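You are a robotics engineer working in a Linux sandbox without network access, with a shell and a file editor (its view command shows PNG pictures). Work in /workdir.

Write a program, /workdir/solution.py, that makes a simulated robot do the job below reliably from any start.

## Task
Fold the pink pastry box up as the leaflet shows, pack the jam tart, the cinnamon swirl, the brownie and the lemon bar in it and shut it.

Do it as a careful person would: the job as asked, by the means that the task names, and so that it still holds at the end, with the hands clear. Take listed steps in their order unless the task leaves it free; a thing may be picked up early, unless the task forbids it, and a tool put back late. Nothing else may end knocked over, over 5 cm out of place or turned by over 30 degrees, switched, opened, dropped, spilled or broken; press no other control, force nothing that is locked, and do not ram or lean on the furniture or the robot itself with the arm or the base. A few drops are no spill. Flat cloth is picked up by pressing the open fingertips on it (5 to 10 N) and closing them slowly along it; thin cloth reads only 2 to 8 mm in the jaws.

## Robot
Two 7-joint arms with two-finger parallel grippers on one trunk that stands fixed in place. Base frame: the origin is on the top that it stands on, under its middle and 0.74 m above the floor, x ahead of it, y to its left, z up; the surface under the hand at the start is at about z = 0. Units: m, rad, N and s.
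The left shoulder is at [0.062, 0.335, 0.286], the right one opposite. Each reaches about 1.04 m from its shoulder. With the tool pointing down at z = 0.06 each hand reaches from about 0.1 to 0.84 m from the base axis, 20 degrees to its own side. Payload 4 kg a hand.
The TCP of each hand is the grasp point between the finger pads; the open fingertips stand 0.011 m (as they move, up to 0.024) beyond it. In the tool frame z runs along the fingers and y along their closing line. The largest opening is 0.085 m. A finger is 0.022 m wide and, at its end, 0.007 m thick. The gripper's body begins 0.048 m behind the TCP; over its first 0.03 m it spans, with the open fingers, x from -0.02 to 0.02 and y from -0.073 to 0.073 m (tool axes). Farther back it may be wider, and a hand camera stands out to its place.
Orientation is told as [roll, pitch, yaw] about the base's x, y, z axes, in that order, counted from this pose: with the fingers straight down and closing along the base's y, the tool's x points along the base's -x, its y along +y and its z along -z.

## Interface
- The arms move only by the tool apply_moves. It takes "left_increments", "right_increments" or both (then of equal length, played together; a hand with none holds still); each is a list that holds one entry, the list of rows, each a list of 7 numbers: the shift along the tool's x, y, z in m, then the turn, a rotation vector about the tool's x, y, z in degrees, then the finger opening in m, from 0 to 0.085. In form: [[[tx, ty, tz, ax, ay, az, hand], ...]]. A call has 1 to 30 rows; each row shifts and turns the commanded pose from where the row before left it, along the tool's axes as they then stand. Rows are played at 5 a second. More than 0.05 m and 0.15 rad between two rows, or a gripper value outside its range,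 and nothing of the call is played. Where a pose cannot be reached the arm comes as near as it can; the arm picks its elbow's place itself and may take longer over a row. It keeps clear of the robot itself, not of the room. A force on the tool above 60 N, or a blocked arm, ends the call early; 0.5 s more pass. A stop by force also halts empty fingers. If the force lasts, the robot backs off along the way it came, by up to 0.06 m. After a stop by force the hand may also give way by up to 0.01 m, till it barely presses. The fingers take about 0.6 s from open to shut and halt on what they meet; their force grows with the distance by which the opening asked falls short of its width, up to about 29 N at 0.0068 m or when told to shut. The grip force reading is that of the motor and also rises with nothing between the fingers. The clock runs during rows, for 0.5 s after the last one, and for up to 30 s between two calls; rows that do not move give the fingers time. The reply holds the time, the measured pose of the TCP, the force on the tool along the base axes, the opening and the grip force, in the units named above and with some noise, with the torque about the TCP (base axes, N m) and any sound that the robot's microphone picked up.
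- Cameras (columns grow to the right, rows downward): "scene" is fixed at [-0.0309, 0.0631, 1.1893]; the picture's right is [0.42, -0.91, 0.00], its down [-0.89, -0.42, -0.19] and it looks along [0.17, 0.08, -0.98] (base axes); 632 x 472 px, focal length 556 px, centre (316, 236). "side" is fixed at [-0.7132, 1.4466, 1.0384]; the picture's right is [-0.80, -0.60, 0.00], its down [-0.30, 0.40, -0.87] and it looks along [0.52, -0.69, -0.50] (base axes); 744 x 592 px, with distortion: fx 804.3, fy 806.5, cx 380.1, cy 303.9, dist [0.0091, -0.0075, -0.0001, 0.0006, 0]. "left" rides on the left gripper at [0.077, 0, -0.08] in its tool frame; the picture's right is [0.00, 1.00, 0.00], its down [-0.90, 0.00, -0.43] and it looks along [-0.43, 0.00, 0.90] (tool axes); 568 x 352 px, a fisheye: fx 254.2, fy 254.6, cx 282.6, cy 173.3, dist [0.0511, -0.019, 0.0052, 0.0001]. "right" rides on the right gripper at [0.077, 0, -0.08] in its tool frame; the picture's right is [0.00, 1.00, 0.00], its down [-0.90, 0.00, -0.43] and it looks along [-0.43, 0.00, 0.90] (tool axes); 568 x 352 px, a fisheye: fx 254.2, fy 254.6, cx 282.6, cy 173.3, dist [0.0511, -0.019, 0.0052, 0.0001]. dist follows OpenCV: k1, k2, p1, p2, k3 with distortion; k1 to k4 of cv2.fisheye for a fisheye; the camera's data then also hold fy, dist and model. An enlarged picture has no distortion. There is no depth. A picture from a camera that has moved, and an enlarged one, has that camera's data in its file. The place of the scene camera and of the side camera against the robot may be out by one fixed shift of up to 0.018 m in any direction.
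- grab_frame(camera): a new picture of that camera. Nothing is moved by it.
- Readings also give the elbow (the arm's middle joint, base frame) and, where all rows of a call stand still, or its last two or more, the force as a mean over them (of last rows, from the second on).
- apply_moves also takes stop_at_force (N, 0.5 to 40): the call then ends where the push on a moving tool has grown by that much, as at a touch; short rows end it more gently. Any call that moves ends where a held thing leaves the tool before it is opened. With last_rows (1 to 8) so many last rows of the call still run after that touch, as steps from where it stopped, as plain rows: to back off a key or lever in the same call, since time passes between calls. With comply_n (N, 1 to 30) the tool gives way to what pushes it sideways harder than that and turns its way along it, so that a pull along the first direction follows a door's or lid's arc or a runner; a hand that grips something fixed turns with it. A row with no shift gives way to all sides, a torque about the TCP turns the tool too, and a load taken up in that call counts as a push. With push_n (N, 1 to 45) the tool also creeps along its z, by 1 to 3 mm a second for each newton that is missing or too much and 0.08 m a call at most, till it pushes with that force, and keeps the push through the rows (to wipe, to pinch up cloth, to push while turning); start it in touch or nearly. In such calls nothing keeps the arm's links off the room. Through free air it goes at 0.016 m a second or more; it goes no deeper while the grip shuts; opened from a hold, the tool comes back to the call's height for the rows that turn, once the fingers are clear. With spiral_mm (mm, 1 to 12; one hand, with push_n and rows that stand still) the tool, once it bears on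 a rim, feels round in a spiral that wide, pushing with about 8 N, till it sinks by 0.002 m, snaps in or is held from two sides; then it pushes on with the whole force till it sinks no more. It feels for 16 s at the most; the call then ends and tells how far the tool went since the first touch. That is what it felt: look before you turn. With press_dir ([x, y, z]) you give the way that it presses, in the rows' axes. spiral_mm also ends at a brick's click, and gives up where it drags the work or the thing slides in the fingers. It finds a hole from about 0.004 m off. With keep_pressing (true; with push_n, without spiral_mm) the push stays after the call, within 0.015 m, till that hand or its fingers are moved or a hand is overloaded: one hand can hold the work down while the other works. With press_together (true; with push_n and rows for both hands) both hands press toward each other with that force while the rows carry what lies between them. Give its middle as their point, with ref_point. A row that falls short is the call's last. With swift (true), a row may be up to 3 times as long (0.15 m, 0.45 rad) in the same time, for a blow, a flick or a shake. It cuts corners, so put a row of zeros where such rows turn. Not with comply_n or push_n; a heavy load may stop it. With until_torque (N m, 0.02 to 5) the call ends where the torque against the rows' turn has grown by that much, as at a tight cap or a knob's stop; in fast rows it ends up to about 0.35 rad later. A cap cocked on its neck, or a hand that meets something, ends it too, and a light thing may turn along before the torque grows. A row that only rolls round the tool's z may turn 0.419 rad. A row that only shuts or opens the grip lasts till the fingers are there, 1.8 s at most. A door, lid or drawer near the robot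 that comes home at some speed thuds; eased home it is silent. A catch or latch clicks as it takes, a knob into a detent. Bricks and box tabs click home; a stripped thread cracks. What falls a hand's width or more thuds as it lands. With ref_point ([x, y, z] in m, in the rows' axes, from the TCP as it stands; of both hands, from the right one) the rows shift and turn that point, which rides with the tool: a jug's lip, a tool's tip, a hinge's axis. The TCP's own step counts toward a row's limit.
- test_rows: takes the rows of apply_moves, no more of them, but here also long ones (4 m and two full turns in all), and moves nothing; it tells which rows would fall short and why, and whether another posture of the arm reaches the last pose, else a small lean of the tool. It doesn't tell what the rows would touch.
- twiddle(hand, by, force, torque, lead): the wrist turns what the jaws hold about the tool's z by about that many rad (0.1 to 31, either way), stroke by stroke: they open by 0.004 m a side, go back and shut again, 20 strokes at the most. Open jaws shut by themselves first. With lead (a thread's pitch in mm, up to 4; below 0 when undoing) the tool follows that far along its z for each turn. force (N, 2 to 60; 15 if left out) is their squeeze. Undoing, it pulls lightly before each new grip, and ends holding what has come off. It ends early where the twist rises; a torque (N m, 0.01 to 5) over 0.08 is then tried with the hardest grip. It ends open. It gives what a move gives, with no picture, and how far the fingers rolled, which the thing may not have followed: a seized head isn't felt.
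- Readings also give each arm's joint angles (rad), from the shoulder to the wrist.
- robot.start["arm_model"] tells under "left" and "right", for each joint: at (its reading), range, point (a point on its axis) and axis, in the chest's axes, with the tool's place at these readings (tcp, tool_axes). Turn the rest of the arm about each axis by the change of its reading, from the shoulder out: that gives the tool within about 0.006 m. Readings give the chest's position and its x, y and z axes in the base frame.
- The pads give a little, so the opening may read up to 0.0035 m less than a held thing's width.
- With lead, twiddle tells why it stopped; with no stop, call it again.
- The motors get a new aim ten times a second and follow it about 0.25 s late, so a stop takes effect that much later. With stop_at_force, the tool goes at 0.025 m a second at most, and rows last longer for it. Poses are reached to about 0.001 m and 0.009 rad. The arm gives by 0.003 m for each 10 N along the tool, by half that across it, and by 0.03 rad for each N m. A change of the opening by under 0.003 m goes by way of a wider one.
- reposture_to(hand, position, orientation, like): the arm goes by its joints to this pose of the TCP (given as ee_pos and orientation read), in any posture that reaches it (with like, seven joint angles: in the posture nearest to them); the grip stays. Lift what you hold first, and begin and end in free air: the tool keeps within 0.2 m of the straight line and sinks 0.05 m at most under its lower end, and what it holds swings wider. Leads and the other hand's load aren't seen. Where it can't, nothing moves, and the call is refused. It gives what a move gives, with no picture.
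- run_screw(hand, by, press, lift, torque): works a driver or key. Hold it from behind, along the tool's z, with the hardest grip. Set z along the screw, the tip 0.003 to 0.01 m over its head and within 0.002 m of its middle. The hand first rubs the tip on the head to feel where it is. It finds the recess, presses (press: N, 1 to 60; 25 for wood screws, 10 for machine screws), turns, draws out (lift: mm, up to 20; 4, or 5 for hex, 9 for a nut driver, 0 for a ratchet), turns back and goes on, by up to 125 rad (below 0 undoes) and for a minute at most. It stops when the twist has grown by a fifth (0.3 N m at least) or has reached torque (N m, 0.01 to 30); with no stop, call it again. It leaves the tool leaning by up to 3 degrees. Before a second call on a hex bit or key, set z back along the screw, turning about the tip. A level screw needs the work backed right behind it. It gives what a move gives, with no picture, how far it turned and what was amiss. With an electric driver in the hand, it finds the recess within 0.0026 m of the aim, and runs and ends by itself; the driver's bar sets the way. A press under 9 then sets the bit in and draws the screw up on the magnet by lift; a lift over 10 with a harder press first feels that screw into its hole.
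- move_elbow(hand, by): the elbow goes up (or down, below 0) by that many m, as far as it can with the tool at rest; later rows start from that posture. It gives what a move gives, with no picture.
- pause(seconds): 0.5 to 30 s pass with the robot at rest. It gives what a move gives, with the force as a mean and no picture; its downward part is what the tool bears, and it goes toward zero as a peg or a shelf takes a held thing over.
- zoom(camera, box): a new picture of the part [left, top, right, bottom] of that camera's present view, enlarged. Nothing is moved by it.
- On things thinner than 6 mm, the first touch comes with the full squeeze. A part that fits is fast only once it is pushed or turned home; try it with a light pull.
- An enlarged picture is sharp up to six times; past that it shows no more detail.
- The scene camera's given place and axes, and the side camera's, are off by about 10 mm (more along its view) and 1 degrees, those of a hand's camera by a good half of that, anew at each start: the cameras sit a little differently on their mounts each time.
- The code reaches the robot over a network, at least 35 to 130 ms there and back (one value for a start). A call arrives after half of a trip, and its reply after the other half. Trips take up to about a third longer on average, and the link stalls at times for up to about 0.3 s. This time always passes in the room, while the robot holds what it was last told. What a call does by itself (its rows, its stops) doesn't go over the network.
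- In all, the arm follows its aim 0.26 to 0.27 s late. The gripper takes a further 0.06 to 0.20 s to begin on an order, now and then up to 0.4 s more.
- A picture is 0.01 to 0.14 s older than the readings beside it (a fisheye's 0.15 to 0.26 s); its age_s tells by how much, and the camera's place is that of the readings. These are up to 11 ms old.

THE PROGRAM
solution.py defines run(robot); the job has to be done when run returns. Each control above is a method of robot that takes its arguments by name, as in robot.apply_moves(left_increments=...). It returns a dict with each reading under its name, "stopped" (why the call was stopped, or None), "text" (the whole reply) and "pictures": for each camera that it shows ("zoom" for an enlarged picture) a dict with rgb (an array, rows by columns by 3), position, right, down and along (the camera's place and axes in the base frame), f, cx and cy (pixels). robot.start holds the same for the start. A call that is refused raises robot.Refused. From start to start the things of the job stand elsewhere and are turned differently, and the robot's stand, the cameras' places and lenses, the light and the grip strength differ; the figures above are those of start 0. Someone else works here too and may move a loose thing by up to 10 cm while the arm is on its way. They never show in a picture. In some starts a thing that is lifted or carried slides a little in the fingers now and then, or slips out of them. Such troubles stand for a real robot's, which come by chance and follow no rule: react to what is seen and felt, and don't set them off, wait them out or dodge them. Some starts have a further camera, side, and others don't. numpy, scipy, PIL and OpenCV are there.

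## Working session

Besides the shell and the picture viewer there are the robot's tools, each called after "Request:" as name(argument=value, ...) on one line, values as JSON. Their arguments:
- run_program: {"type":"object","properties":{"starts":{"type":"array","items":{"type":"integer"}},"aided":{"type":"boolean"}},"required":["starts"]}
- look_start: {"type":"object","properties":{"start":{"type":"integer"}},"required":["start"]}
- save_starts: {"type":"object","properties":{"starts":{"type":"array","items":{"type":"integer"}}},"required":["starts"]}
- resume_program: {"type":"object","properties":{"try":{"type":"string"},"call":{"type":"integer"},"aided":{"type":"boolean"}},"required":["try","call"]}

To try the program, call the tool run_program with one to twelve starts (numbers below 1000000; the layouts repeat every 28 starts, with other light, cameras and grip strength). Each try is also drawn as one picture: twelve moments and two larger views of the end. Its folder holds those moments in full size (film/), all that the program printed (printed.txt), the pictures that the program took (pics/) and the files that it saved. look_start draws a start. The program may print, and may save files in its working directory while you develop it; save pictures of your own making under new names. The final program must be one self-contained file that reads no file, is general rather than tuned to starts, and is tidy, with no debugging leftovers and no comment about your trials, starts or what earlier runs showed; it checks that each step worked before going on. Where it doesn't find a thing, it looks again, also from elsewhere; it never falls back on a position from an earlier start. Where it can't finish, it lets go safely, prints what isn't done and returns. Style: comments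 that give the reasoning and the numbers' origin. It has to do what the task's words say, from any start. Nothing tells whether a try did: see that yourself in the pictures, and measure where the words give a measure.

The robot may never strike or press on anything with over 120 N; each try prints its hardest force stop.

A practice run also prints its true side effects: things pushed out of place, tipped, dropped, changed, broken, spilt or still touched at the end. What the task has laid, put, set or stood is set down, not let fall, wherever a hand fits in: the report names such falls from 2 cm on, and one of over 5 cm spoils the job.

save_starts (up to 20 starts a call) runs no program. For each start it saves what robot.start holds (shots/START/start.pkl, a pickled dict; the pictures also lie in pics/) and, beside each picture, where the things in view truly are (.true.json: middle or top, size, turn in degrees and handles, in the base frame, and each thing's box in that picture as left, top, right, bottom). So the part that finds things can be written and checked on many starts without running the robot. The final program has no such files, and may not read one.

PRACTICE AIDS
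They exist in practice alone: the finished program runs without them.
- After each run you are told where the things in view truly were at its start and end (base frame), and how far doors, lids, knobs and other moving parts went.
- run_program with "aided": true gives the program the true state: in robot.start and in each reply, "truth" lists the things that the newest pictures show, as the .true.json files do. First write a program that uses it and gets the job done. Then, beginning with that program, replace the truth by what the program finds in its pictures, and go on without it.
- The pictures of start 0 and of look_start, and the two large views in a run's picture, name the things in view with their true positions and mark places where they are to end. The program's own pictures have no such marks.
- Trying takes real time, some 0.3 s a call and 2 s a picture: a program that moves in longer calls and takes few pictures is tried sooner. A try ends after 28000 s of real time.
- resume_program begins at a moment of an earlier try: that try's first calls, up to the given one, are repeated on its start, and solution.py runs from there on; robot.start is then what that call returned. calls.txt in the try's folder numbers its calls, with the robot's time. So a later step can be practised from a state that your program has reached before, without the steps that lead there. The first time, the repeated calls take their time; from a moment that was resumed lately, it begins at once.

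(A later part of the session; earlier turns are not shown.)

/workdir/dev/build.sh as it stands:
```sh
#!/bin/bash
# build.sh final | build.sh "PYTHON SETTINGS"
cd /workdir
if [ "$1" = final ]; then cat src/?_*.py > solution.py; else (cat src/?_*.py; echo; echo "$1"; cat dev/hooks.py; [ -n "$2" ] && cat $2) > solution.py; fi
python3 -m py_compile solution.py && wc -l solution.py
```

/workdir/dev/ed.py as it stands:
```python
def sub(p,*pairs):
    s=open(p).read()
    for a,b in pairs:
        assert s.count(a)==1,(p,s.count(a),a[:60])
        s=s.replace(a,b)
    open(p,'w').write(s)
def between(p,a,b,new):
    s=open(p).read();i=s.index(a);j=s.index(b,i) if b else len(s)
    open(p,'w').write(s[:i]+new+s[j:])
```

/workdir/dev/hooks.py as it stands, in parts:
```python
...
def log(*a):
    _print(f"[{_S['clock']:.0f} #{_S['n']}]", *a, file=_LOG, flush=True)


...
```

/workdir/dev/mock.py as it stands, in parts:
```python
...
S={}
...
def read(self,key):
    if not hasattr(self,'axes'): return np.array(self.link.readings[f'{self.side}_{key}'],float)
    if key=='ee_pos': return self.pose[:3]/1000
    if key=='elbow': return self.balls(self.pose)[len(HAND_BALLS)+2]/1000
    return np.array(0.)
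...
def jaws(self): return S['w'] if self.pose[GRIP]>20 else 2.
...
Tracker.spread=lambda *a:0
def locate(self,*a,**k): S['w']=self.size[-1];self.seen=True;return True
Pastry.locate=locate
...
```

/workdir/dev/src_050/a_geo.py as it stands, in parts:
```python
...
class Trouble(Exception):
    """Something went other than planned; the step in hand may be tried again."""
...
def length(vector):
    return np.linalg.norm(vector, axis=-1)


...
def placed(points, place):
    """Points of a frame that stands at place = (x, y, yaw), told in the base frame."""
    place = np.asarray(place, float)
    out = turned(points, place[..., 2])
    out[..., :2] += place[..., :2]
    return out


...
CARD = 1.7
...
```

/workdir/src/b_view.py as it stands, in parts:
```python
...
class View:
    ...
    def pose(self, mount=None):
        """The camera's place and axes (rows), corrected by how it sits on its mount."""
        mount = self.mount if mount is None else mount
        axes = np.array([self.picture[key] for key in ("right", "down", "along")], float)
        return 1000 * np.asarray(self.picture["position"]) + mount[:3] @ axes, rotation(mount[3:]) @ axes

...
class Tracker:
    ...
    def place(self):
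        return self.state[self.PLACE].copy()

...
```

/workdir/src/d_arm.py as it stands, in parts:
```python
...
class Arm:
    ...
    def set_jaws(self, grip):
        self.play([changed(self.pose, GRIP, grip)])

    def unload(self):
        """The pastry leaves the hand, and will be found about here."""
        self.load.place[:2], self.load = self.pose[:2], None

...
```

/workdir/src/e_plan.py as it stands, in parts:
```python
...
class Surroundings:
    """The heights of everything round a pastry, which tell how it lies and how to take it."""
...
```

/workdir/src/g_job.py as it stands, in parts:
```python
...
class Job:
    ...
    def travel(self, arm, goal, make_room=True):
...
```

```bash
cd /workdir && cat > dev/x_drop.py <<'E'

# development only: let each pastry fall once, to exercise the recovery
_pick = Job.pick
_DROPPED = set()


def pick(self, pastry, arm, take):
    _pick(self, pastry, arm, take)
    if pastry.name in _DROPPED:
        return
    _DROPPED.add(pastry.name)
    rng = np.random.default_rng(int(abs(self.link.robot.start["left_ee_pos"][0]) * 1e4))
    kind = rng.permutation(["beside", "in", "lid", "edge"])[len(_DROPPED) - 1]
    if kind == "edge":
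        way = (self.box.place - self.room.slate)[:2]
        spots = placed(np.array([(0, 103), (0, -103), (93, 0), (-93, 0)]), self.room.slate)
        spot = spots[length(spots - self.box.place[:2]).argmin()]
    else:
        spots = placed(np.array({"beside": [(116, 10), (-116, 10), (0, -102), (114, 190), (-114, 190)], "in": [(40, 25)], "lid": [(10, 185)]}[kind]), self.box.place)
        spot = spots[length(spots - arm.pose[:2]).argmin()]
    try:
        self.travel(arm, np.array([*spot, *arm.pose[2:]]))
    except OutOfReach:
        return
    log("DROP", kind, pastry.name, spot)
    arm.unload()
    arm.set_jaws(min(85, arm.jaws() + 20))
    raise Trouble("test drop")


Job.pick = pick
_Sinit = Surroundings.__init__


def _sinit(self, pastry, *a):
    _Sinit(self, pastry, *a)
    if not self.flat or self.foot != 8:
        log("   lie", pastry.name, self.flat, round(float(self.foot), 1))


Surroundings.__init__ = _sinit
E
(timeout 500 python3 dev/mock.py 4 12 > /tmp/m1 2>&1 & timeout 500 python3 dev/mock.py 9 13 > /tmp/m2 2>&1; wait); cat /tmp/m1 /tmp/m2
```

```text
--- 4 While trying to pack the pastries: the lemon bar has missed its slot.
While trying to pack the pastries: the lemon bar has missed its slot.
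While trying to pack the pastries: the lemon bar has missed its slot.
While trying to pack the pastries: the lemon bar has missed its slot.
While trying to pack the pastries: the lemon bar has missed its slot.
While trying to pack the pastries: the lemon bar has missed its slot.
Not done: pack the pastries; shut the lid.
    {'rows': 3389, 'calls': 432, 'pics': 118, 'moves': 9} 71s []
--- 12 While trying to pack the pastries: the brownie has missed its slot.
While trying to pack the pastries: the brownie has missed its slot.
While trying to pack the pastries: the brownie has missed its slot.
While trying to pack the pastries: the brownie has missed its slot.
While trying to pack the pastries: the brownie has missed its slot.
While trying to pack the pastries: the brownie has missed its slot.
Not done: pack the pastries; shut the lid.
    {'rows': 3118, 'calls': 403, 'pics': 110, 'moves': 6} 42s []
--- 9 While trying to pack the pastries: the brownie has missed its slot.
While trying to pack the pastries: the brownie has missed its slot.
While trying to pack the pastries: the brownie has missed its slot.
While trying to pack the pastries: the brownie has missed its slot.
While trying to pack the pastries: the brownie has missed its slot.
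While trying to pack the pastries: the brownie is not between the fingers.
Not done: pack the pastries; shut the lid.
    {'rows': 3343, 'calls': 435, 'pics': 120, 'moves': 14} 82s []
--- 13 While trying to pack the pastries: the brownie has missed its slot.
While trying to pack the pastries: the brownie is not between the fingers.
While trying to pack the pastries: the brownie is not between the fingers.
While trying to pack the pastries: the brownie is not between the fingers.
While trying to pack the pastries: the brownie is not between the fingers.
While trying to pack the pastries: the brownie is not between the fingers.
Not done: pack the pastries; shut the lid.
    {'rows': 2550, 'calls': 311, 'pics': 96, 'moves': 7} 52s []
```

```bash
cd /workdir && python3 - <<'E'
exec(open('dev/ed.py').read())
sub('dev/mock.py',("def locate(self,*a,**k): S['w']=self.size[-1];self.seen=True;return True","def locate(self,views,centre,radius,foot,**k):\n    S['w']=self.size[-1];self.seen=True;self.foot=foot\n    if foot==CARD: self.place=centre.copy()\n    return True"))
E
(timeout 500 python3 dev/mock.py 12 > /tmp/m1 2>&1 & timeout 500 python3 dev/mock.py 13 > /tmp/m2 2>&1; wait); cat /tmp/m1 /tmp/m2; dev/build.sh "TRIES=4" dev/x_drop.py
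```

```text
--- 12 The box is folded, packed and shut.
    {'rows': 2558, 'calls': 295, 'pics': 88, 'moves': 3} 29s []
--- 13 The box is folded, packed and shut.
    {'rows': 2755, 'calls': 329, 'pics': 98, 'moves': 8} 53s []
2282 solution.py
```

Request:
run_program(starts=[38,39,84,32,34,37,40,41], aided=true)

```text
start 38: the program ran to its end; ended at 1222 s after 521 calls; force stops 0; side effects: none; picture: runs/053_start38/film.png
truly, at the start (base frame, m): pink pastry box middle [0.136, 0.159, 0.001], turned -127.0 degrees; jam tart middle [0.176, -0.207, 0.017], turned 88.0 degrees; pink pastry box inside top [0.137, 0.159, 0.002], turned -127.0 degrees; cinnamon swirl middle [0.175, -0.123, 0.017], turned 128.0 degrees; brownie middle [0.082, -0.201, 0.017], turned 96.0 degrees; lemon bar middle [0.084, -0.118, 0.017], turned 8.0 degrees; pink pastry box lid flap middle [0.352, -0.004, 0.001], turned to 0.0 degrees (shut 90.0, open 0.0); pink pastry box lid middle [0.283, 0.048, 0.001], turned to 0.0 degrees (shut 90.0, open 0.0); pink pastry box left lid wing middle [0.345, 0.125, 0.001], turned to 0.0 degrees (shut 90.0, open 0.0); pink pastry box right lid wing middle [0.227, -0.032, 0.001], turned to 0.0 degrees (shut 90.0, open 0.0); pink pastry box back wall middle [0.211, 0.103, 0.001], turned to -0.0 degrees (shut 90.0, open 0.0); pink pastry box left back ear middle [0.275, 0.189, 0.001], turned to 0.0 degrees (shut 90.0, open 0.0); pink pastry box right back ear middle [0.146, 0.017, 0.001], turned to 0.0 degrees (shut 90.0, open 0.0); serving slate middle [0.13, -0.163, 0.004], turned 88.0 degrees; pink pastry box left side middle [0.201, 0.246, 0.001], turned to -0.0 degrees (shut 90.0, open 0.0); pink pastry box right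 side middle [0.071, 0.073, 0.001], turned to -0.0 degrees (shut 90.0, open 0.0)
truly, at the end (base frame, m): pink pastry box middle [0.278, 0.015, 0.001], turned -137.0 degrees; jam tart middle [0.176, -0.207, 0.017], turned 88.0 degrees; pink pastry box inside top [0.278, 0.015, 0.002], turned -137.0 degrees; cinnamon swirl middle [0.175, -0.123, 0.017], turned 128.0 degrees; brownie middle [0.082, -0.201, 0.017], turned 96.0 degrees; lemon bar middle [0.084, -0.118, 0.017], turned 8.0 degrees; serving slate middle [0.13, -0.163, 0.004], turned 88.0 degrees; pink pastry box right side middle [0.218, -0.04, 0.028], turned to 89.2 degrees (shut 90.0, open 0.0); pink pastry box right back ear middle [0.286, -0.071, 0.028], turned to 82.4 degrees (shut 90.0, open 0.0); pink pastry box right lid wing middle [0.341, -0.168, 0.054], turned to 87.3 degrees (shut 90.0, open 0.0); pink pastry box right front ear middle [0.195, 0.027, 0.028], turned to 89.6 degrees (shut 90.0, open 0.0); pink pastry box wall top middle [0.233, 0.063, 0.055], turned to 89.0 degrees (shut 90.0, open 0.0); pink pastry box inner wall middle [0.235, 0.061, 0.028], turned to 90.2 degrees (shut 90.0, open 0.0); pink pastry box front wall middle [0.232, 0.065, 0.028], turned to 89.5 degrees (shut 90.0, open 0.0); pink pastry box back wall middle [0.341, -0.053, 0.009], turned to 16.2 degrees (shut 90.0, open 0.0); pink pastry box lid middle [0.4, -0.117, 0.033], turned to -0.7 degrees (shut 90.0, open 0.0)
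truly, parts that move: pink pastry box lid flap turns from 90 (shut) to 0 (open) degrees: 0 at the start, -1.8 to 119.5 on the way, 69.5 at the end; pink pastry box lid turns from 90 (shut) to 0 (open) degrees: 0 at the start, -0.8 to 9.5 on the way, -0.7 at the end; pink pastry box left lid wing turns from 90 (shut) to 0 (open) degrees: 0 at the start, 0 to 153.2 on the way, 90.4 at the end; pink pastry box right lid wing turns from 90 (shut) to 0 (open) degrees: 0 at the start, 0 to 147.8 on the way, 87.3 at the end; pink pastry box back wall turns from 90 (shut) to 0 (open) degrees: -0 at the start, -0.1 to 80.5 on the way, 16.2 at the end; pink pastry box left back ear turns from 90 (shut) to 0 (open) degrees: 0 at the start, -14.3 to 143.2 on the way, 84.1 at the end; pink pastry box right back ear turns from 90 (shut) to 0 (open) degrees: 0 at the start, -11.9 to 140.8 on the way, 82.4 at the end; pink pastry box left side turns from 90 (shut) to 0 (open) degrees: -0 at the start, -0 to 144.8 on the way, 89.9 at the end

start 39: the program ran to its end; ended at 1829 s after 812 calls; force stops 0; side effects: none; picture: runs/053_start39/film.png
truly, at the start (base frame, m): pink pastry box middle [0.246, 0.163, 0.001], turned 44.0 degrees; jam tart middle [0.261, -0.271, 0.017], turned 24.0 degrees; pink pastry box inside top [0.245, 0.164, 0.002], turned 44.0 degrees; cinnamon swirl middle [0.336, -0.234, 0.017], turned 64.0 degrees; brownie middle [0.224, -0.185, 0.017], turned 32.0 degrees; lemon bar middle [0.299, -0.149, 0.017], turned -56.0 degrees; pink pastry box inner wall middle [0.352, 0.054, 0.001], turned to -0.0 degrees (shut 90.0, open 0.0); pink pastry box right front ear middle [0.389, 0.171, 0.001], turned to -0.0 degrees (shut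 90.0, open 0.0); pink pastry box wall top middle [0.332, 0.074, 0.001], turned to -0.0 degrees (shut 90.0, open 0.0); pink pastry box front wall middle [0.312, 0.095, 0.001], turned to -0.0 degrees (shut 90.0, open 0.0); pink pastry box right side middle [0.323, 0.238, 0.001], turned to -0.0 degrees (shut 90.0, open 0.0); serving slate middle [0.28, -0.211, 0.004], turned 24.0 degrees; pink pastry box left front ear middle [0.234, 0.021, 0.001], turned to -0.0 degrees (shut 90.0, open 0.0)
truly, at the end (base frame, m): pink pastry box middle [0.472, -0.053, 0.001], turned 175.0 degrees; jam tart middle [0.439, -0.074, 0.011], turned -115.0 degrees; pink pastry box inside top [0.472, -0.054, 0.002], turned 175.0 degrees; cinnamon swirl middle [0.495, -0.087, 0.011], turned 158.0 degrees; brownie middle [0.518, -0.042, 0.011], turned 159.0 degrees; lemon bar middle [0.459, -0.035, 0.011], turned -20.0 degrees; pink pastry box wall top middle [0.478, 0.012, 0.055], turned to 87.8 degrees (shut 90.0, open 0.0); pink pastry box lid flap middle [0.477, 0.006, 0.032], turned to 87.8 degrees (shut 90.0, open 0.0); pink pastry box front wall middle [0.478, 0.014, 0.028], turned to 89.5 degrees (shut 90.0, open 0.0); pink pastry box inner wall middle [0.477, 0.009, 0.029], turned to 91.4 degrees (shut 90.0, open 0.0); pink pastry box left front ear middle [0.529, 0.008, 0.028], turned to 89.6 degrees (shut 90.0, open 0.0); pink pastry box right front ear middle [0.426, 0.016, 0.028], turned to 89.6 degrees (shut 90.0, open 0.0); pink pastry box lid middle [0.472, -0.058, 0.055], turned to 92.1 degrees (shut 90.0, open 0.0); pink pastry box left lid wing middle [0.55, -0.061, 0.035], turned to 88.1 degrees (shut 90.0, open 0.0); pink pastry box right lid wing middle [0.394, -0.048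, 0.035], turned to 88.1 degrees (shut 90.0, open 0.0); pink pastry box left side middle [0.553, -0.059, 0.028], turned to 89.4 degrees (shut 90.0, open 0.0)
truly, parts that move: pink pastry box inner wall turns from 90 (shut) to 0 (open) degrees: -0 at the start, -0 to 106.1 on the way, 91.4 at the end; pink pastry box right front ear turns from 90 (shut) to 0 (open) degrees: -0 at the start, -17.1 to 144 on the way, 89.6 at the end; pink pastry box wall top turns from 90 (shut) to 0 (open) degrees: -0 at the start, -0 to 102.1 on the way, 87.8 at the end; pink pastry box front wall turns from 90 (shut) to 0 (open) degrees: -0 at the start, -0 to 90.8 on the way, 89.5 at the end; pink pastry box right side turns from 90 (shut) to 0 (open) degrees: -0 at the start, -0 to 145.4 on the way, 89.4 at the end; pink pastry box left front ear turns from 90 (shut) to 0 (open) degrees: -0 at the start, -17.6 to 141.8 on the way, 89.6 at the end; pink pastry box left side turns from 90 (shut) to 0 (open) degrees: -0 at the start, -0 to 145.5 on the way, 89.4 at the end; pink pastry box back wall turns from 90 (shut) to 0 (open) degrees: -0 at the start, -0.5 to 90.5 on the way, 87.8 at the end

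start 84: the program ran to its end; ended at 1974 s after 872 calls; force stops 0; side effects: cinnamon swirl was dropped, not set down; cinnamon swirl was let fall 7 cm into its place; picture: runs/053_start84/film.png
truly, at the start (base frame, m): pink pastry box middle [0.113, 0.145, 0.001], turned -83.0 degrees; jam tart middle [0.214, -0.149, 0.017], turned -94.0 degrees; pink pastry box inside top [0.114, 0.145, 0.002], turned -83.0 degrees; cinnamon swirl middle [0.212, -0.233, 0.017], turned -54.0 degrees; brownie middle [0.308, -0.158, 0.017], turned -86.0 degrees; lemon bar middle [0.303, -0.241, 0.017], turned -174.0 degrees; pink pastry box right lid wing middle [0.312, 0.07, 0.001], turned to 0.0 degrees (shut 90.0, open 0.0); pink pastry box right back ear middle [0.219, 0.049, 0.001], turned to 0.0 degrees (shut 90.0, open 0.0); pink pastry box lid flap middle [0.382, 0.177, 0.001], turned to -0.0 degrees (shut 90.0, open 0.0); pink pastry box lid middle [0.297, 0.167, 0.001], turned to -0.0 degrees (shut 90.0, open 0.0); serving slate middle [0.259, -0.195, 0.004], turned -94.0 degrees; pink pastry box back wall middle [0.207, 0.156, 0.001], turned to -0.0 degrees (shut 90.0, open 0.0); pink pastry box right side middle [0.126, 0.038, 0.001], turned to -0.0 degrees (shut 90.0, open 0.0); pink pastry box left lid wing middle [0.288, 0.265, 0.001], turned to 0.0 degrees (shut 90.0, open 0.0); pink pastry box left back ear middle [0.193, 0.263, 0.001], turned to 0.0 degrees (shut 90.0, open 0.0); pink pastry box right front ear middle [0.033, 0.027, 0.001], turned to -0.0 degrees (shut 90.0, open 0.0)
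truly, at the end (base frame, m): pink pastry box middle [0.511, -0.039, 0.001], turned -2.0 degrees; jam tart middle [0.55, -0.012, 0.011], turned 43.0 degrees; pink pastry box inside top [0.511, -0.038, 0.002], turned -2.0 degrees; cinnamon swirl middle [0.489, -0.01, 0.011], turned 18.0 degrees; brownie middle [0.466, -0.05, 0.011], turned 162.0 degrees; lemon bar middle [0.527, -0.054, 0.011], turned 162.0 degrees; pink pastry box lid flap middle [0.518, 0.138, 0.138], turned to 65.7 degrees (shut 90.0, open 0.0); pink pastry box left lid wing middle [0.438, 0.103, 0.079], turned to 85.7 degrees (shut 90.0, open 0.0); pastry box leaflet middle [0.343, 0.598, 0.133], turned -95.0 degrees; pink pastry box lid middle [0.517, 0.116, 0.065], turned to 44.8 degrees (shut 90.0, open 0.0); pink pastry box wall top middle [0.508, -0.104, 0.055], turned to 88.7 degrees (shut 90.0, open 0.0); pink pastry box left side middle [0.43, -0.036, 0.028], turned to 89.2 degrees (shut 90.0, open 0.0); pink pastry box right lid wing middle [0.594, 0.097, 0.079], turned to 89.5 degrees (shut 90.0, open 0.0); pink pastry box left back ear middle [0.461, 0.032, 0.028], turned to 80.1 degrees (shut 90.0, open 0.0); pink pastry box left front ear middle [0.456, -0.102, 0.028], turned to 89.6 degrees (shut 90.0, open 0.0); pink pastry box inner wall middle [0.509, -0.101, 0.029], turned to 90.5 degrees (shut 90.0, open 0.0)
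truly, parts that move: pink pastry box right lid wing turns from 90 (shut) to 0 (open) degrees: 0 at the start, 0 to 151.9 on the way, 89.5 at the end; pink pastry box right back ear turns from 90 (shut) to 0 (open) degrees: 0 at the start, -20.4 to 140.1 on the way, 82.6 at the end; pink pastry box lid flap turns from 90 (shut) to 0 (open) degrees: -0 at the start, -4.4 to 112 on the way, 65.7 at the end; pink pastry box lid turns from 90 (shut) to 0 (open) degrees: -0 at the start, -0.2 to 86 on the way, 44.8 at the end; pink pastry box back wall turns from 90 (shut) to 0 (open) degrees: -0 at the start, -0.7 to 77.2 on the way, 11.9 at the end; pink pastry box right side turns from 90 (shut) to 0 (open) degrees: -0 at the start, -0 to 146.5 on the way, 89.2 at the end; pink pastry box left lid wing turns from 90 (shut) to 0 (open) degrees: 0 at the start, 0 to 146.7 on the way, 85.7 at the end; pink pastry box left back ear turns from 90 (shut) to 0 (open) degrees: 0 at the start, -14.6 to 135.8 on the way, 80.1 at the end

start 32: the program ran to its end; ended at 1640 s after 746 calls; force stops 0; side effects: none; picture: runs/053_start32/film.png
truly, at the start (base frame, m): pink pastry box middle [0.197, 0.054, 0.001], turned -91.0 degrees; jam tart middle [0.215, -0.234, 0.017], turned -68.0 degrees; pink pastry box inside top [0.198, 0.054, 0.002], turned -91.0 degrees; cinnamon swirl middle [0.25, -0.31, 0.017], turned -28.0 degrees; brownie middle [0.302, -0.2, 0.017], turned -60.0 degrees; lemon bar middle [0.336, -0.276, 0.017], turned -148.0 degrees; pink pastry box right lid wing middle [0.384, -0.047, 0.001], turned to 0.0 degrees (shut 90.0, open 0.0); pink pastry box lid flap middle [0.468, 0.05, 0.001], turned to 0.0 degrees (shut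 90.0, open 0.0); pink pastry box lid middle [0.382, 0.051, 0.001], turned to 0.0 degrees (shut 90.0, open 0.0); pink pastry box right back ear middle [0.289, -0.055, 0.001], turned to 0.0 degrees (shut 90.0, open 0.0); pink pastry box back wall middle [0.291, 0.053, 0.001], turned to -0.0 degrees (shut 90.0, open 0.0); pink pastry box left lid wing middle [0.386, 0.149, 0.001], turned to 0.0 degrees (shut 90.0, open 0.0); serving slate middle [0.275, -0.255, 0.004], turned -68.0 degrees; pink pastry box right side middle [0.196, -0.054, 0.001], turned to -0.0 degrees (shut 90.0, open 0.0); pink pastry box left back ear middle [0.292, 0.16, 0.001], turned to 0.0 degrees (shut 90.0, open 0.0)
truly, at the end (base frame, m): pink pastry box middle [0.399, 0.065, 0.001], turned -165.0 degrees; jam tart middle [0.373, 0.026, 0.011], turned -23.0 degrees; pink pastry box inside top [0.399, 0.064, 0.002], turned -165.0 degrees; cinnamon swirl middle [0.431, 0.04, 0.011], turned -31.0 degrees; brownie middle [0.438, 0.089, 0.011], turned 0.0 degrees; lemon bar middle [0.384, 0.073, 0.011], turned -180.0 degrees; pink pastry box lid flap middle [0.452, -0.127, 0.123], turned to 69.2 degrees (shut 90.0, open 0.0); pink pastry box wall top middle [0.382, 0.128, 0.055], turned to 88.9 degrees (shut 90.0, open 0.0); pink pastry box inner wall middle [0.383, 0.125, 0.029], turned to 90.3 degrees (shut 90.0, open 0.0); pink pastry box front wall middle [0.381, 0.13, 0.028], turned to 89.5 degrees (shut 90.0, open 0.0); pink pastry box right lid wing middle [0.365, -0.102, 0.073], turned to 88.4 degrees (shut 90.0, open 0.0); pink pastry box left lid wing middle [0.515, -0.061, 0.073], turned to 88.1 degrees (shut 90.0, open 0.0); pink pastry box left front ear middle [0.432, 0.142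, 0.028], turned to 89.6 degrees (shut 90.0, open 0.0); pink pastry box right front ear middle [0.332, 0.114, 0.028], turned to 89.6 degrees (shut 90.0, open 0.0); pink pastry box lid middle [0.443, -0.093, 0.056], turned to 35.6 degrees (shut 90.0, open 0.0); pink pastry box right back ear middle [0.366, -0.014, 0.028], turned to 84.2 degrees (shut 90.0, open 0.0)
truly, parts that move: pink pastry box right lid wing turns from 90 (shut) to 0 (open) degrees: 0 at the start, 0 to 150.7 on the way, 88.4 at the end; pink pastry box lid flap turns from 90 (shut) to 0 (open) degrees: 0 at the start, -1.9 to 118 on the way, 69.2 at the end; pink pastry box lid turns from 90 (shut) to 0 (open) degrees: 0 at the start, -1.7 to 80.9 on the way, 35.6 at the end; pink pastry box right back ear turns from 90 (shut) to 0 (open) degrees: 0 at the start, -18 to 142.6 on the way, 84.2 at the end; pink pastry box back wall turns from 90 (shut) to 0 (open) degrees: -0 at the start, -0.2 to 78.6 on the way, 10.3 at the end; pink pastry box left lid wing turns from 90 (shut) to 0 (open) degrees: 0 at the start, 0 to 150.2 on the way, 88.1 at the end; pink pastry box right side turns from 90 (shut) to 0 (open) degrees: -0 at the start, -0 to 145.7 on the way, 89.2 at the end; pink pastry box left back ear turns from 90 (shut) to 0 (open) degrees: 0 at the start, -14.5 to 142.2 on the way, 84 at the end

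start 34: the program ran to its end; ended at 1753 s after 778 calls; force stops 0; side effects: lemon bar was dropped, not set down; lemon bar was let fall 12 cm into its place; picture: runs/053_start34/film.png
truly, at the start (base frame, m): pink pastry box middle [0.214, -0.008, 0.001], turned -92.0 degrees; jam tart middle [0.354, -0.252, 0.018], turned 130.0 degrees; pink pastry box inside top [0.215, -0.008, 0.002], turned -92.0 degrees; cinnamon swirl middle [0.297, -0.191, 0.019], turned 170.0 degrees; brownie middle [0.28, -0.311, 0.018], turned 138.0 degrees; lemon bar middle [0.226, -0.249, 0.018], turned 50.0 degrees; pink pastry box lid flap middle [0.485, -0.02, 0.001], turned to 0.0 degrees (shut 90.0, open 0.0); pink pastry box right lid wing middle [0.398, -0.114, 0.001], turned to -0.0 degrees (shut 90.0, open 0.0); pink pastry box lid middle [0.399, -0.016, 0.001], turned to 0.0 degrees (shut 90.0, open 0.0); pink pastry box left lid wing middle [0.406, 0.082, 0.001], turned to 0.0 degrees (shut 90.0, open 0.0); pink pastry box back wall middle [0.308, -0.012, 0.001], turned to 0.0 degrees (shut 90.0, open 0.0); pink pastry box right back ear middle [0.303, -0.12, 0.001], turned to -0.0 degrees (shut 90.0, open 0.0); serving slate middle [0.29, -0.251, 0.005], turned 130.0 degrees; pink pastry box left back ear middle [0.312, 0.096, 0.001], turned to 0.0 degrees (shut 90.0, open 0.0)
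truly, at the end (base frame, m): pink pastry box middle [0.226, 0.033, 0.001], turned -121.0 degrees; jam tart middle [0.376, -0.266, 0.017], turned 119.0 degrees; pink pastry box inside top [0.227, 0.032, 0.002], turned -121.0 degrees; cinnamon swirl middle [0.332, -0.195, 0.017], turned 159.0 degrees; brownie middle [0.237, 0.073, 0.011], turned -137.0 degrees; lemon bar middle [0.325, -0.129, 0.013], turned 30.0 degrees; pink pastry box right lid wing middle [0.338, -0.131, 0.047], turned to 77.8 degrees (shut 90.0, open 0.0); pink pastry box lid flap middle [0.436, -0.095, 0.062], turned to 72.5 degrees (shut 90.0, open 0.0); pink pastry box lid middle [0.381, -0.062, 0.026], turned to -0.7 degrees (shut 90.0, open 0.0); pink pastry box right back ear middle [0.258, -0.048, 0.028], turned to 81.4 degrees (shut 90.0, open 0.0); pink pastry box left lid wing middle [0.421, 0.006, 0.047], turned to 88.2 degrees (shut 90.0, open 0.0); serving slate middle [0.314, -0.253, 0.004], turned 119.0 degrees; pink pastry box back wall middle [0.306, -0.016, 0.007], turned to 12.8 degrees (shut 90.0, open 0.0); pink pastry box right side middle [0.184, -0.037, 0.028], turned to 89.8 degrees (shut 90.0, open 0.0); pink pastry box left back ear middle [0.312, 0.042, 0.028], turned to 81.8 degrees (shut 90.0, open 0.0); pink pastry box wall top middle [0.17, 0.067, 0.055], turned to 90.0 degrees (shut 90.0, open 0.0)
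truly, parts that move: pink pastry box lid flap turns from 90 (shut) to 0 (open) degrees: 0 at the start, -2.6 to 124.1 on the way, 72.5 at the end; pink pastry box right lid wing turns from 90 (shut) to 0 (open) degrees: -0 at the start, -0 to 150 on the way, 77.8 at the end; pink pastry box lid turns from 90 (shut) to 0 (open) degrees: 0 at the start, -8.9 to 21.9 on the way, -0.7 at the end; pink pastry box left lid wing turns from 90 (shut) to 0 (open) degrees: 0 at the start, 0 to 150.4 on the way, 88.2 at the end; pink pastry box back wall turns from 90 (shut) to 0 (open) degrees: 0 at the start, -0.2 to 75.3 on the way, 12.8 at the end; pink pastry box right back ear turns from 90 (shut) to 0 (open) degrees: -0 at the start, -16.5 to 138.5 on the way, 81.4 at the end; pink pastry box left back ear turns from 90 (shut) to 0 (open) degrees: 0 at the start, -21.3 to 139.8 on the way, 81.8 at the end; pink pastry box right side turns from 90 (shut) to 0 (open) degrees: -0.1 at the start, -0.3 to 145.2 on the way, 89.8 at the end

start 37: the program ran to its end; ended at 460 s after 198 calls; force stops 0; side effects: none; picture: runs/053_start37/film.png
truly, at the start (base frame, m): pink pastry box middle [0.163, 0.117, 0.001], turned -107.0 degrees; jam tart middle [0.219, -0.152, 0.017], turned 82.0 degrees; pink pastry box inside top [0.164, 0.117, 0.002], turned -107.0 degrees; cinnamon swirl middle [0.227, -0.068, 0.019], turned 122.0 degrees; brownie middle [0.127, -0.137, 0.018], turned 90.0 degrees; lemon bar middle [0.136, -0.055, 0.019], turned 2.0 degrees; pink pastry box lid flap middle [0.422, 0.038, 0.001], turned to -0.0 degrees (shut 90.0, open 0.0); pink pastry box left lid wing middle [0.372, 0.156, 0.001], turned to 0.0 degrees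 (shut 90.0, open 0.0); pink pastry box lid middle [0.34, 0.063, 0.001], turned to 0.0 degrees (shut 90.0, open 0.0); pink pastry box left back ear middle [0.284, 0.193, 0.001], turned to 0.0 degrees (shut 90.0, open 0.0); pink pastry box right lid wing middle [0.314, -0.032, 0.001], turned to -0.0 degrees (shut 90.0, open 0.0); pink pastry box back wall middle [0.253, 0.09, 0.001], turned to 0.0 degrees (shut 90.0, open 0.0); pink pastry box right back ear middle [0.221, -0.013, 0.001], turned to 0.0 degrees (shut 90.0, open 0.0); pink pastry box left side middle [0.195, 0.221, 0.001], turned to -0.0 degrees (shut 90.0, open 0.0); serving slate middle [0.178, -0.104, 0.005], turned 82.0 degrees; pink pastry box right side middle [0.131, 0.014, 0.001], turned to -0.1 degrees (shut 90.0, open 0.0)
truly, at the end (base frame, m): pink pastry box middle [0.219, 0.179, 0.001], turned -77.0 degrees; jam tart middle [0.225, -0.148, 0.017], turned 79.0 degrees; pink pastry box inside top [0.221, 0.179, 0.002], turned -77.0 degrees; cinnamon swirl middle [0.237, -0.065, 0.017], turned 119.0 degrees; brownie middle [0.134, -0.129, 0.017], turned 88.0 degrees; lemon bar middle [0.147, -0.047, 0.017], turned -1.0 degrees; pink pastry box left back ear middle [0.292, 0.28, 0.028], turned to -0.5 degrees (shut 90.0, open 0.0); pink pastry box right side middle [0.238, 0.098, 0.028], turned to 86.1 degrees (shut 90.0, open 0.0); pink pastry box right front ear middle [0.165, 0.111, 0.03], turned to 83.9 degrees (shut 90.0, open 0.0); pink pastry box left side middle [0.201, 0.26, 0.028], turned to 85.6 degrees (shut 90.0, open 0.0); pink pastry box back wall middle [0.311, 0.199, 0.001], turned to 0.1 degrees (shut 90.0, open 0.0); pink pastry box right back ear middle [0.329, 0.118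, 0.028], turned to -0.3 degrees (shut 90.0, open 0.0); pink pastry box left lid wing middle [0.382, 0.315, 0.001], turned to 0.1 degrees (shut 90.0, open 0.0); pink pastry box lid middle [0.4, 0.219, 0.001], turned to -0.1 degrees (shut 90.0, open 0.0); pink pastry box front wall middle [0.127, 0.158, 0.001], turned to 0.4 degrees (shut 90.0, open 0.0); pink pastry box wall top middle [0.099, 0.152, 0.001], turned to 0.0 degrees (shut 90.0, open 0.0)
truly, parts that move: pink pastry box lid flap turns from 90 (shut) to 0 (open) degrees: -0 at the start, -0 to 0.3 on the way, 0.3 at the end; pink pastry box left lid wing turns from 90 (shut) to 0 (open) degrees: 0 at the start, 0 to 1.2 on the way, 0.1 at the end; pink pastry box lid turns from 90 (shut) to 0 (open) degrees: 0 at the start, -0.1 to 0.2 on the way, -0.1 at the end; pink pastry box left back ear turns from 90 (shut) to 0 (open) degrees: 0 at the start, -14.5 to 0.1 on the way, -0.5 at the end; pink pastry box right lid wing turns from 90 (shut) to 0 (open) degrees: -0 at the start, -0 to 0.7 on the way, 0.6 at the end; pink pastry box back wall turns from 90 (shut) to 0 (open) degrees: 0 at the start, -0.4 to 0.1 on the way, 0.1 at the end; pink pastry box right back ear turns from 90 (shut) to 0 (open) degrees: 0 at the start, -14.5 to 0.1 on the way, -0.3 at the end; pink pastry box left side turns from 90 (shut) to 0 (open) degrees: -0 at the start, -0 to 144.9 on the way, 85.6 at the end

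start 40: the program ran to its end; ended at 1161 s after 507 calls; force stops 0; side effects: brownie was dropped, not set down; brownie was let fall 12 cm into its place; picture: runs/053_start40/film.png
truly, at the start (base frame, m): pink pastry box middle [0.195, 0.081, 0.001], turned 40.0 degrees; jam tart middle [0.279, -0.342, 0.017], turned 50.0 degrees; pink pastry box inside top [0.194, 0.082, 0.002], turned 40.0 degrees; cinnamon swirl middle [0.33, -0.275, 0.017], turned 90.0 degrees; brownie middle [0.208, -0.279, 0.017], turned 58.0 degrees; lemon bar middle [0.26, -0.215, 0.017], turned -30.0 degrees; pink pastry box inner wall middle [0.293, -0.036, 0.001], turned to -0.0 degrees (shut 90.0, open 0.0); pink pastry box wall top middle [0.274, -0.013, 0.001], turned to -0.0 degrees (shut 90.0, open 0.0); pink pastry box front wall middle [0.256, 0.009, 0.001], turned to -0.0 degrees (shut 90.0, open 0.0); pink pastry box right front ear middle [0.338, 0.079, 0.001], turned to -0.0 degrees (shut 90.0, open 0.0); pink pastry box left front ear middle [0.173, -0.06, 0.001], turned to -0.0 degrees (shut 90.0, open 0.0); pink pastry box right side middle [0.278, 0.151, 0.001], turned to -0.0 degrees (shut 90.0, open 0.0); serving slate middle [0.269, -0.279, 0.004], turned 50.0 degrees; pink pastry box left side middle [0.112, 0.012, 0.001], turned to -0.0 degrees (shut 90.0, open 0.0); pink pastry box back wall middle [0.135, 0.154, 0.001], turned to -0.0 degrees (shut 90.0, open 0.0); pink pastry box right back ear middle [0.218, 0.222, 0.001], turned to 0.0 degrees (shut 90.0, open 0.0)
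truly, at the end (base frame, m): pink pastry box middle [0.504, -0.197, 0.015], turned 2.0 degrees; jam tart middle [0.279, -0.342, 0.017], turned 50.0 degrees; pink pastry box inside top [0.504, -0.196, 0.016], turned 2.0 degrees; cinnamon swirl middle [0.33, -0.275, 0.017], turned 90.0 degrees; brownie middle [0.508, -0.019, 0.011], turned 53.0 degrees; lemon bar middle [0.26, -0.215, 0.017], turned -30.0 degrees; pink pastry box right lid wing middle [0.575, -0.008, 0.022], turned to 87.9 degrees (shut 90.0, open 0.0); pink pastry box lid flap middle [0.494, 0.058, 0.022], turned to 68.0 degrees (shut 90.0, open 0.0); pink pastry box left lid wing middle [0.419, -0.014, 0.022], turned to 89.2 degrees (shut 90.0, open 0.0); pink pastry box lid middle [0.497, -0.014, 0.001], turned to -0.0 degrees (shut 90.0, open 0.0); pink pastry box right back ear middle [0.554, -0.122, 0.027], turned to 81.5 degrees (shut 90.0, open 0.0); pink pastry box left back ear middle [0.449, -0.127, 0.027], turned to 83.3 degrees (shut 90.0, open 0.0); pink pastry box back wall middle [0.5, -0.104, 0.001], turned to 12.3 degrees (shut 90.0, open 0.0); pink pastry box right side middle [0.585, -0.188, 0.042], turned to 89.7 degrees (shut 90.0, open 0.0); pink pastry box left side middle [0.423, -0.194, 0.042], turned to 89.9 degrees (shut 90.0, open 0.0); pink pastry box wall top middle [0.506, -0.249, 0.082], turned to 88.1 degrees (shut 90.0, open 0.0)
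truly, parts that move: pink pastry box inner wall turns from 90 (shut) to 0 (open) degrees: -0 at the start, -0 to 105 on the way, 91.1 at the end; pink pastry box wall top turns from 90 (shut) to 0 (open) degrees: -0 at the start, -0 to 100.1 on the way, 88.1 at the end; pink pastry box front wall turns from 90 (shut) to 0 (open) degrees: -0 at the start, -0.1 to 90.7 on the way, 89.5 at the end; pink pastry box right front ear turns from 90 (shut) to 0 (open) degrees: -0 at the start, -20.1 to 144.7 on the way, 89.6 at the end; pink pastry box left front ear turns from 90 (shut) to 0 (open) degrees: -0 at the start, -16.5 to 141.3 on the way, 89.6 at the end; pink pastry box right side turns from 90 (shut) to 0 (open) degrees: -0 at the start, -0 to 146.4 on the way, 89.7 at the end; pink pastry box left side turns from 90 (shut) to 0 (open) degrees: -0 at the start, -0 to 145.2 on the way, 89.9 at the end; pink pastry box back wall turns from 90 (shut) to 0 (open) degrees: -0 at the start, -0.4 to 76.5 on the way, 12.3 at the end

start 41: the program ran to its end; ended at 1156 s after 515 calls; force stops 0; side effects: none; picture: runs/053_start41/film.png
truly, at the start (base frame, m): pink pastry box middle [0.289, 0.04, 0.001], turned -66.0 degrees; jam tart middle [0.324, -0.26, 0.017], turned 139.0 degrees; pink pastry box inside top [0.29, 0.041, 0.002], turned -66.0 degrees; cinnamon swirl middle [0.258, -0.208, 0.017], turned 179.0 degrees; brownie middle [0.261, -0.33, 0.017], turned 147.0 degrees; lemon bar middle [0.197, -0.277, 0.017], turned 59.0 degrees; pink pastry box right side middle [0.333, -0.059, 0.001], turned to -0.0 degrees (shut 90.0, open 0.0); pink pastry box right back ear middle [0.418, -0.02, 0.001], turned to 0.0 degrees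 (shut 90.0, open 0.0); pink pastry box right front ear middle [0.247, -0.097, 0.001], turned to -0.0 degrees (shut 90.0, open 0.0); pink pastry box back wall middle [0.375, 0.078, 0.001], turned to -0.0 degrees (shut 90.0, open 0.0); pink pastry box right lid wing middle [0.5, 0.027, 0.001], turned to 0.0 degrees (shut 90.0, open 0.0); pink pastry box front wall middle [0.203, 0.002, 0.001], turned to -0.0 degrees (shut 90.0, open 0.0); pink pastry box wall top middle [0.176, -0.01, 0.001], turned to -0.0 degrees (shut 90.0, open 0.0); pink pastry box lid middle [0.458, 0.115, 0.001], turned to 0.0 degrees (shut 90.0, open 0.0); serving slate middle [0.261, -0.269, 0.004], turned 139.0 degrees; pink pastry box inner wall middle [0.149, -0.022, 0.001], turned to -0.0 degrees (shut 90.0, open 0.0)
truly, at the end (base frame, m): pink pastry box middle [0.377, 0.133, 0.001], turned -174.0 degrees; jam tart middle [0.324, -0.26, 0.017], turned 139.0 degrees; pink pastry box inside top [0.377, 0.132, 0.002], turned -174.0 degrees; cinnamon swirl middle [0.258, -0.208, 0.017], turned 179.0 degrees; brownie middle [0.42, 0.149, 0.011], turned 171.0 degrees; lemon bar middle [0.197, -0.277, 0.017], turned 59.0 degrees; pink pastry box wall top middle [0.37, 0.197, 0.055], turned to 90.5 degrees (shut 90.0, open 0.0); pink pastry box left side middle [0.458, 0.142, 0.028], turned to 89.6 degrees (shut 90.0, open 0.0); pink pastry box left front ear middle [0.422, 0.203, 0.028], turned to 89.6 degrees (shut 90.0, open 0.0); pink pastry box left back ear middle [0.437, 0.07, 0.028], turned to 81.8 degrees (shut 90.0, open 0.0); pink pastry box inner wall middle [0.37, 0.195, 0.028], turned to 88.8 degrees (shut 90.0, open 0.0); pink pastry box front wall middle [0.37, 0.2, 0.028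], turned to 89.5 degrees (shut 90.0, open 0.0); pink pastry box right front ear middle [0.318, 0.192, 0.028], turned to 89.6 degrees (shut 90.0, open 0.0); pink pastry box right back ear middle [0.332, 0.06, 0.028], turned to 84.1 degrees (shut 90.0, open 0.0); pink pastry box right side middle [0.296, 0.124, 0.028], turned to 89.2 degrees (shut 90.0, open 0.0); pink pastry box back wall middle [0.387, 0.04, 0.007], turned to 12.3 degrees (shut 90.0, open 0.0)
truly, parts that move: pink pastry box right side turns from 90 (shut) to 0 (open) degrees: -0 at the start, -0 to 144.5 on the way, 89.2 at the end; pink pastry box right back ear turns from 90 (shut) to 0 (open) degrees: 0 at the start, -13.7 to 143.3 on the way, 84.1 at the end; pink pastry box right front ear turns from 90 (shut) to 0 (open) degrees: -0 at the start, -13.7 to 144.4 on the way, 89.6 at the end; pink pastry box back wall turns from 90 (shut) to 0 (open) degrees: -0 at the start, -0.3 to 81.8 on the way, 12.3 at the end; pink pastry box right lid wing turns from 90 (shut) to 0 (open) degrees: 0 at the start, 0 to 147.8 on the way, 87.5 at the end; pink pastry box front wall turns from 90 (shut) to 0 (open) degrees: -0 at the start, -0 to 90.5 on the way, 89.5 at the end; pink pastry box wall top turns from 90 (shut) to 0 (open) degrees: -0 at the start, -0 to 101.7 on the way, 90.5 at the end; pink pastry box lid turns from 90 (shut) to 0 (open) degrees: 0 at the start, -0.3 to 12.1 on the way, 0.5 at the end
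```

```bash
cd /workdir; for s in 38 39 84 32 34 37 40 41; do echo "=== $s"; grep -E "PRINT|DROP|MOVED|Traceback|Error" runs/053_start$s/log.txt | sed 's/PRINT While trying to//' | cut -c1-150; done
```

```text
=== 38
[1081 #466]  pack the pastries: the left arm fell short.
[1113 #475]  pack the pastries: the left arm fell short.
[1176 #498]  pack the pastries: the left arm fell short.
[1218 #517]  pack the pastries: the left arm fell short.
[1220 #519] PRINT Not done: pack the pastries; shut the lid.
=== 39
[530 #227]  lock the inner wall: the right hand met something.
[850 #378]  raise the back wall: the right arm would fall short.
[1236 #541] DROP lid brownie [371.3  26.3]
[1237 #542]  pack the pastries: test drop.
[1268 #552]  pack the pastries: the brownie is not where it was.
[1349 #585]  pack the pastries: the box is not as it was.
[1482 #642] DROP in lemon bar [340.7 133.8]
[1483 #643]  pack the pastries: test drop.
[1581 #691] DROP edge cinnamon swirl [ 238.1 -115.9]
[1582 #692]    MOVED cinnamon swirl [ 239. -115.  140.] -> [ 233. -101.   13.] 61.0 10
[1582 #692]  pack the pastries: test drop.
[1673 #742] DROP beside jam tart [313.9 -45.4]
[1674 #743]  pack the pastries: test drop.
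[1745 #775]    MOVED jam tart [349. 136.  11.] -> [438. -75.  11.] -114.0 0
[1745 #775]    MOVED cinnamon swirl [406. 142.  11.] -> [494. -88.  11.] 158.0 0
[1745 #775]    MOVED brownie [412. 193.  11.] -> [517. -43.  11.] 159.0 0
[1745 #775]    MOVED lemon bar [355. 179.  11.] -> [458. -36.  11.] -20.0 0
[1824 #810] PRINT The box is folded, packed and shut.
=== 84
[680 #273]    MOVED pastry box leaflet [360. 596. 133.] -> [343. 598. 133.] -95.0 0
[820 #341]  raise the back wall: the back wall stands at only 6 degrees.
[1140 #477] DROP beside brownie [ 427.5 -134.9]
[1141 #478]  pack the pastries: test drop.
[1246 #531] DROP lid lemon bar [492.9 143.5]
[1247 #532]  pack the pastries: test drop.
[1278 #545]  pack the pastries: the lemon bar is not between the fingers.
[1402 #602] DROP in cinnamon swirl [491.6 -18.4]
[1403 #603]  pack the pastries: test drop.
[1474 #641]  pack the pastries: the pastry has landed on something.
[1558 #689] DROP edge jam tart [ 357.9 -200.4]
[1559 #690]  pack the pastries: test drop.
[1666 #746]  shut the lid: the left hand met something.
[1760 #784]  shut the lid: the lid stands at only 27 degrees.
[1845 #819]  shut the lid: the lid stands at only 34 degrees.
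[1885 #834]    MOVED jam tart [494. -17.  11.] -> [549. -12.  11.] 43.0 1
[1885 #834]    MOVED cinnamon swirl [434.  -6.  11.] -> [489. -10.  12.] 18.0 1
[1885 #834]    MOVED brownie [405. -41.  11.] -> [466. -50.  12.] 162.0 1
[1885 #834]    MOVED lemon bar [464. -55.  11.] -> [526. -54.  12.] 162.0 1
[1966 #868]  shut the lid: the lid stands at only 36 degrees.
[1971 #870] PRINT Not done: shut the lid.
=== 32
[1078 #470] DROP edge brownie [ 232.2 -170. ]
[1078 #471]    MOVED brownie [ 229. -165.  145.] -> [ 180. -162.    9.] -66.0 180
[1078 #471]  pack the pastries: test drop.
[1150 #504] DROP in lemon bar [206.  -59.5]
[1151 #505]  pack the pastries: test drop.
[1266 #561] DROP lid cinnamon swirl [367.7 -63.6]
[1267 #562]  pack the pastries: test drop.
[1374 #615] DROP beside jam tart [ 173.4 -129.2]
[1376 #616]    MOVED jam tart [ 173. -129.  129.] -> [ 179. -156.    9.] -62.0 0
[1376 #616]  pack the pastries: test drop.
[1437 #650]    MOVED jam tart [212. -56.  11.] -> [212.  65.  11.] 39.0 0
[1437 #650]    MOVED cinnamon swirl [228.   3.  11.] -> [229. 123.  11.] 31.0 0
[1437 #650]    MOVED brownie [187.  30.  11.] -> [188. 151.  11.] 62.0 180
[1437 #650]    MOVED lemon bar [175. -24.  11.] -> [176.  96.  11.] -118.0 0
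[1470 #668]  shut the lid: the left hand met something.
[1512 #689]  shut the lid: the left hand met something.
[1555 #710]  shut the lid: the left hand met something.
[1596 #724]    MOVED jam tart [201.  63.  11.] -> [372.  25.  11.] -23.0 0
[1596 #724]    MOVED cinnamon swirl [219. 120.  11.] -> [430.  39.  11.] -32.0 0
[1596 #724]    MOVED brownie [180. 151.  11.] -> [437.  88.  11.] 0.0 180
[1596 #724]    MOVED lemon bar [166.  96.  11.] -> [383.  72.  11.] -180.0 0
[1634 #742]  shut the lid: the right hand met something.
[1637 #744] PRINT Not done: shut the lid.
=== 34
[64 #22]    MOVED jam tart [ 354. -252.   18.] -> [ 361. -257.   18.] 127.0 0
[64 #22]    MOVED cinnamon swirl [ 297. -191.   19.] -> [ 307. -192.   19.] 167.0 0
[284 #116]  put up the sides: the box does not follow the hand.
[488 #203]    MOVED jam tart [ 370. -259.   18.] -> [ 377. -264.   18.] 119.0 0
[488 #203]    MOVED cinnamon swirl [ 321. -191.   19.] -> [ 332. -193.   19.] 159.0 0
[488 #203]    MOVED lemon bar [ 243. -239.   18.] -> [ 251. -237.   18.] 39.0 0
[523 #219]  put up the sides: the box does not follow the hand.
[895 #375]  raise the front wall: the box is not as it was.
[1177 #501]    MOVED cinnamon swirl [ 343. -196.   17.] -> [ 333. -195.   17.] 159.0 0
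[1177 #501]    MOVED lemon bar [ 260. -235.   17.] -> [ 252. -238.   17.] 39.0 0
[1235 #530]    MOVED serving slate [ 322. -252.    4.] -> [ 314. -253.    4.] 119.0 0
[1307 #568]  fold the lid's wings: the box is not as it was.
[1566 #684] DROP edge brownie [ 222.8 -185.9]
[1567 #685]    MOVED brownie [ 223. -186.  137.] -> [ 213. -180.   13.] 142.0 8
[1567 #685]  pack the pastries: test drop.
[1655 #729]  pack the pastries: the lemon bar is not where it was.
[1684 #744] DROP beside lemon bar [ 338.  -166.2]
[1685 #745]    MOVED lemon bar [ 337. -167.  137.] -> [ 327. -133.   14.] 29.0 16
[1685 #745]  pack the pastries: test drop.
[1711 #757]  pack the pastries: the lemon bar is not where it was.
[1748 #774]  pack the pastries: the pastry has slipped out of the left hand.
[1751 #776] PRINT Not done: pack the pastries; shut the lid.
=== 37
[428 #182]  fold in the front ears: there is no place on the table where the arms can do it.
[438 #186]  fold in the front ears: there is no place on the table where the arms can do it.
[445 #190]  fold in the front ears: there is no place on the table where the arms can do it.
[452 #194]  fold in the front ears: there is no place on the table where the arms can do it.
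[457 #196] PRINT Not done: fold in the front ears; raise the front wall; lock the inner wall; fold in the back ears; get hold of the lid; raise the ba
=== 40
[1065 #459] DROP lid brownie [508.8 -13.6]
[1066 #460]  pack the pastries: test drop.
[1099 #474]  pack the pastries: the brownie is not between the fingers.
[1129 #489]  pack the pastries: the brownie is not between the fingers.
[1156 #503]  pack the pastries: the brownie is not between the fingers.
[1158 #505] PRINT Not done: pack the pastries; shut the lid.
=== 41
[974 #433] DROP lid brownie [386.1 -53.2]
[975 #434]  pack the pastries: test drop.
[1068 #472]  pack the pastries: the box is not as it was.
[1135 #505]  pack the pastries: the brownie has missed its slot.
[1148 #511]  pack the pastries: the brownie is not where it was.
[1154 #513] PRINT Not done: pack the pastries; shut the lid.
```

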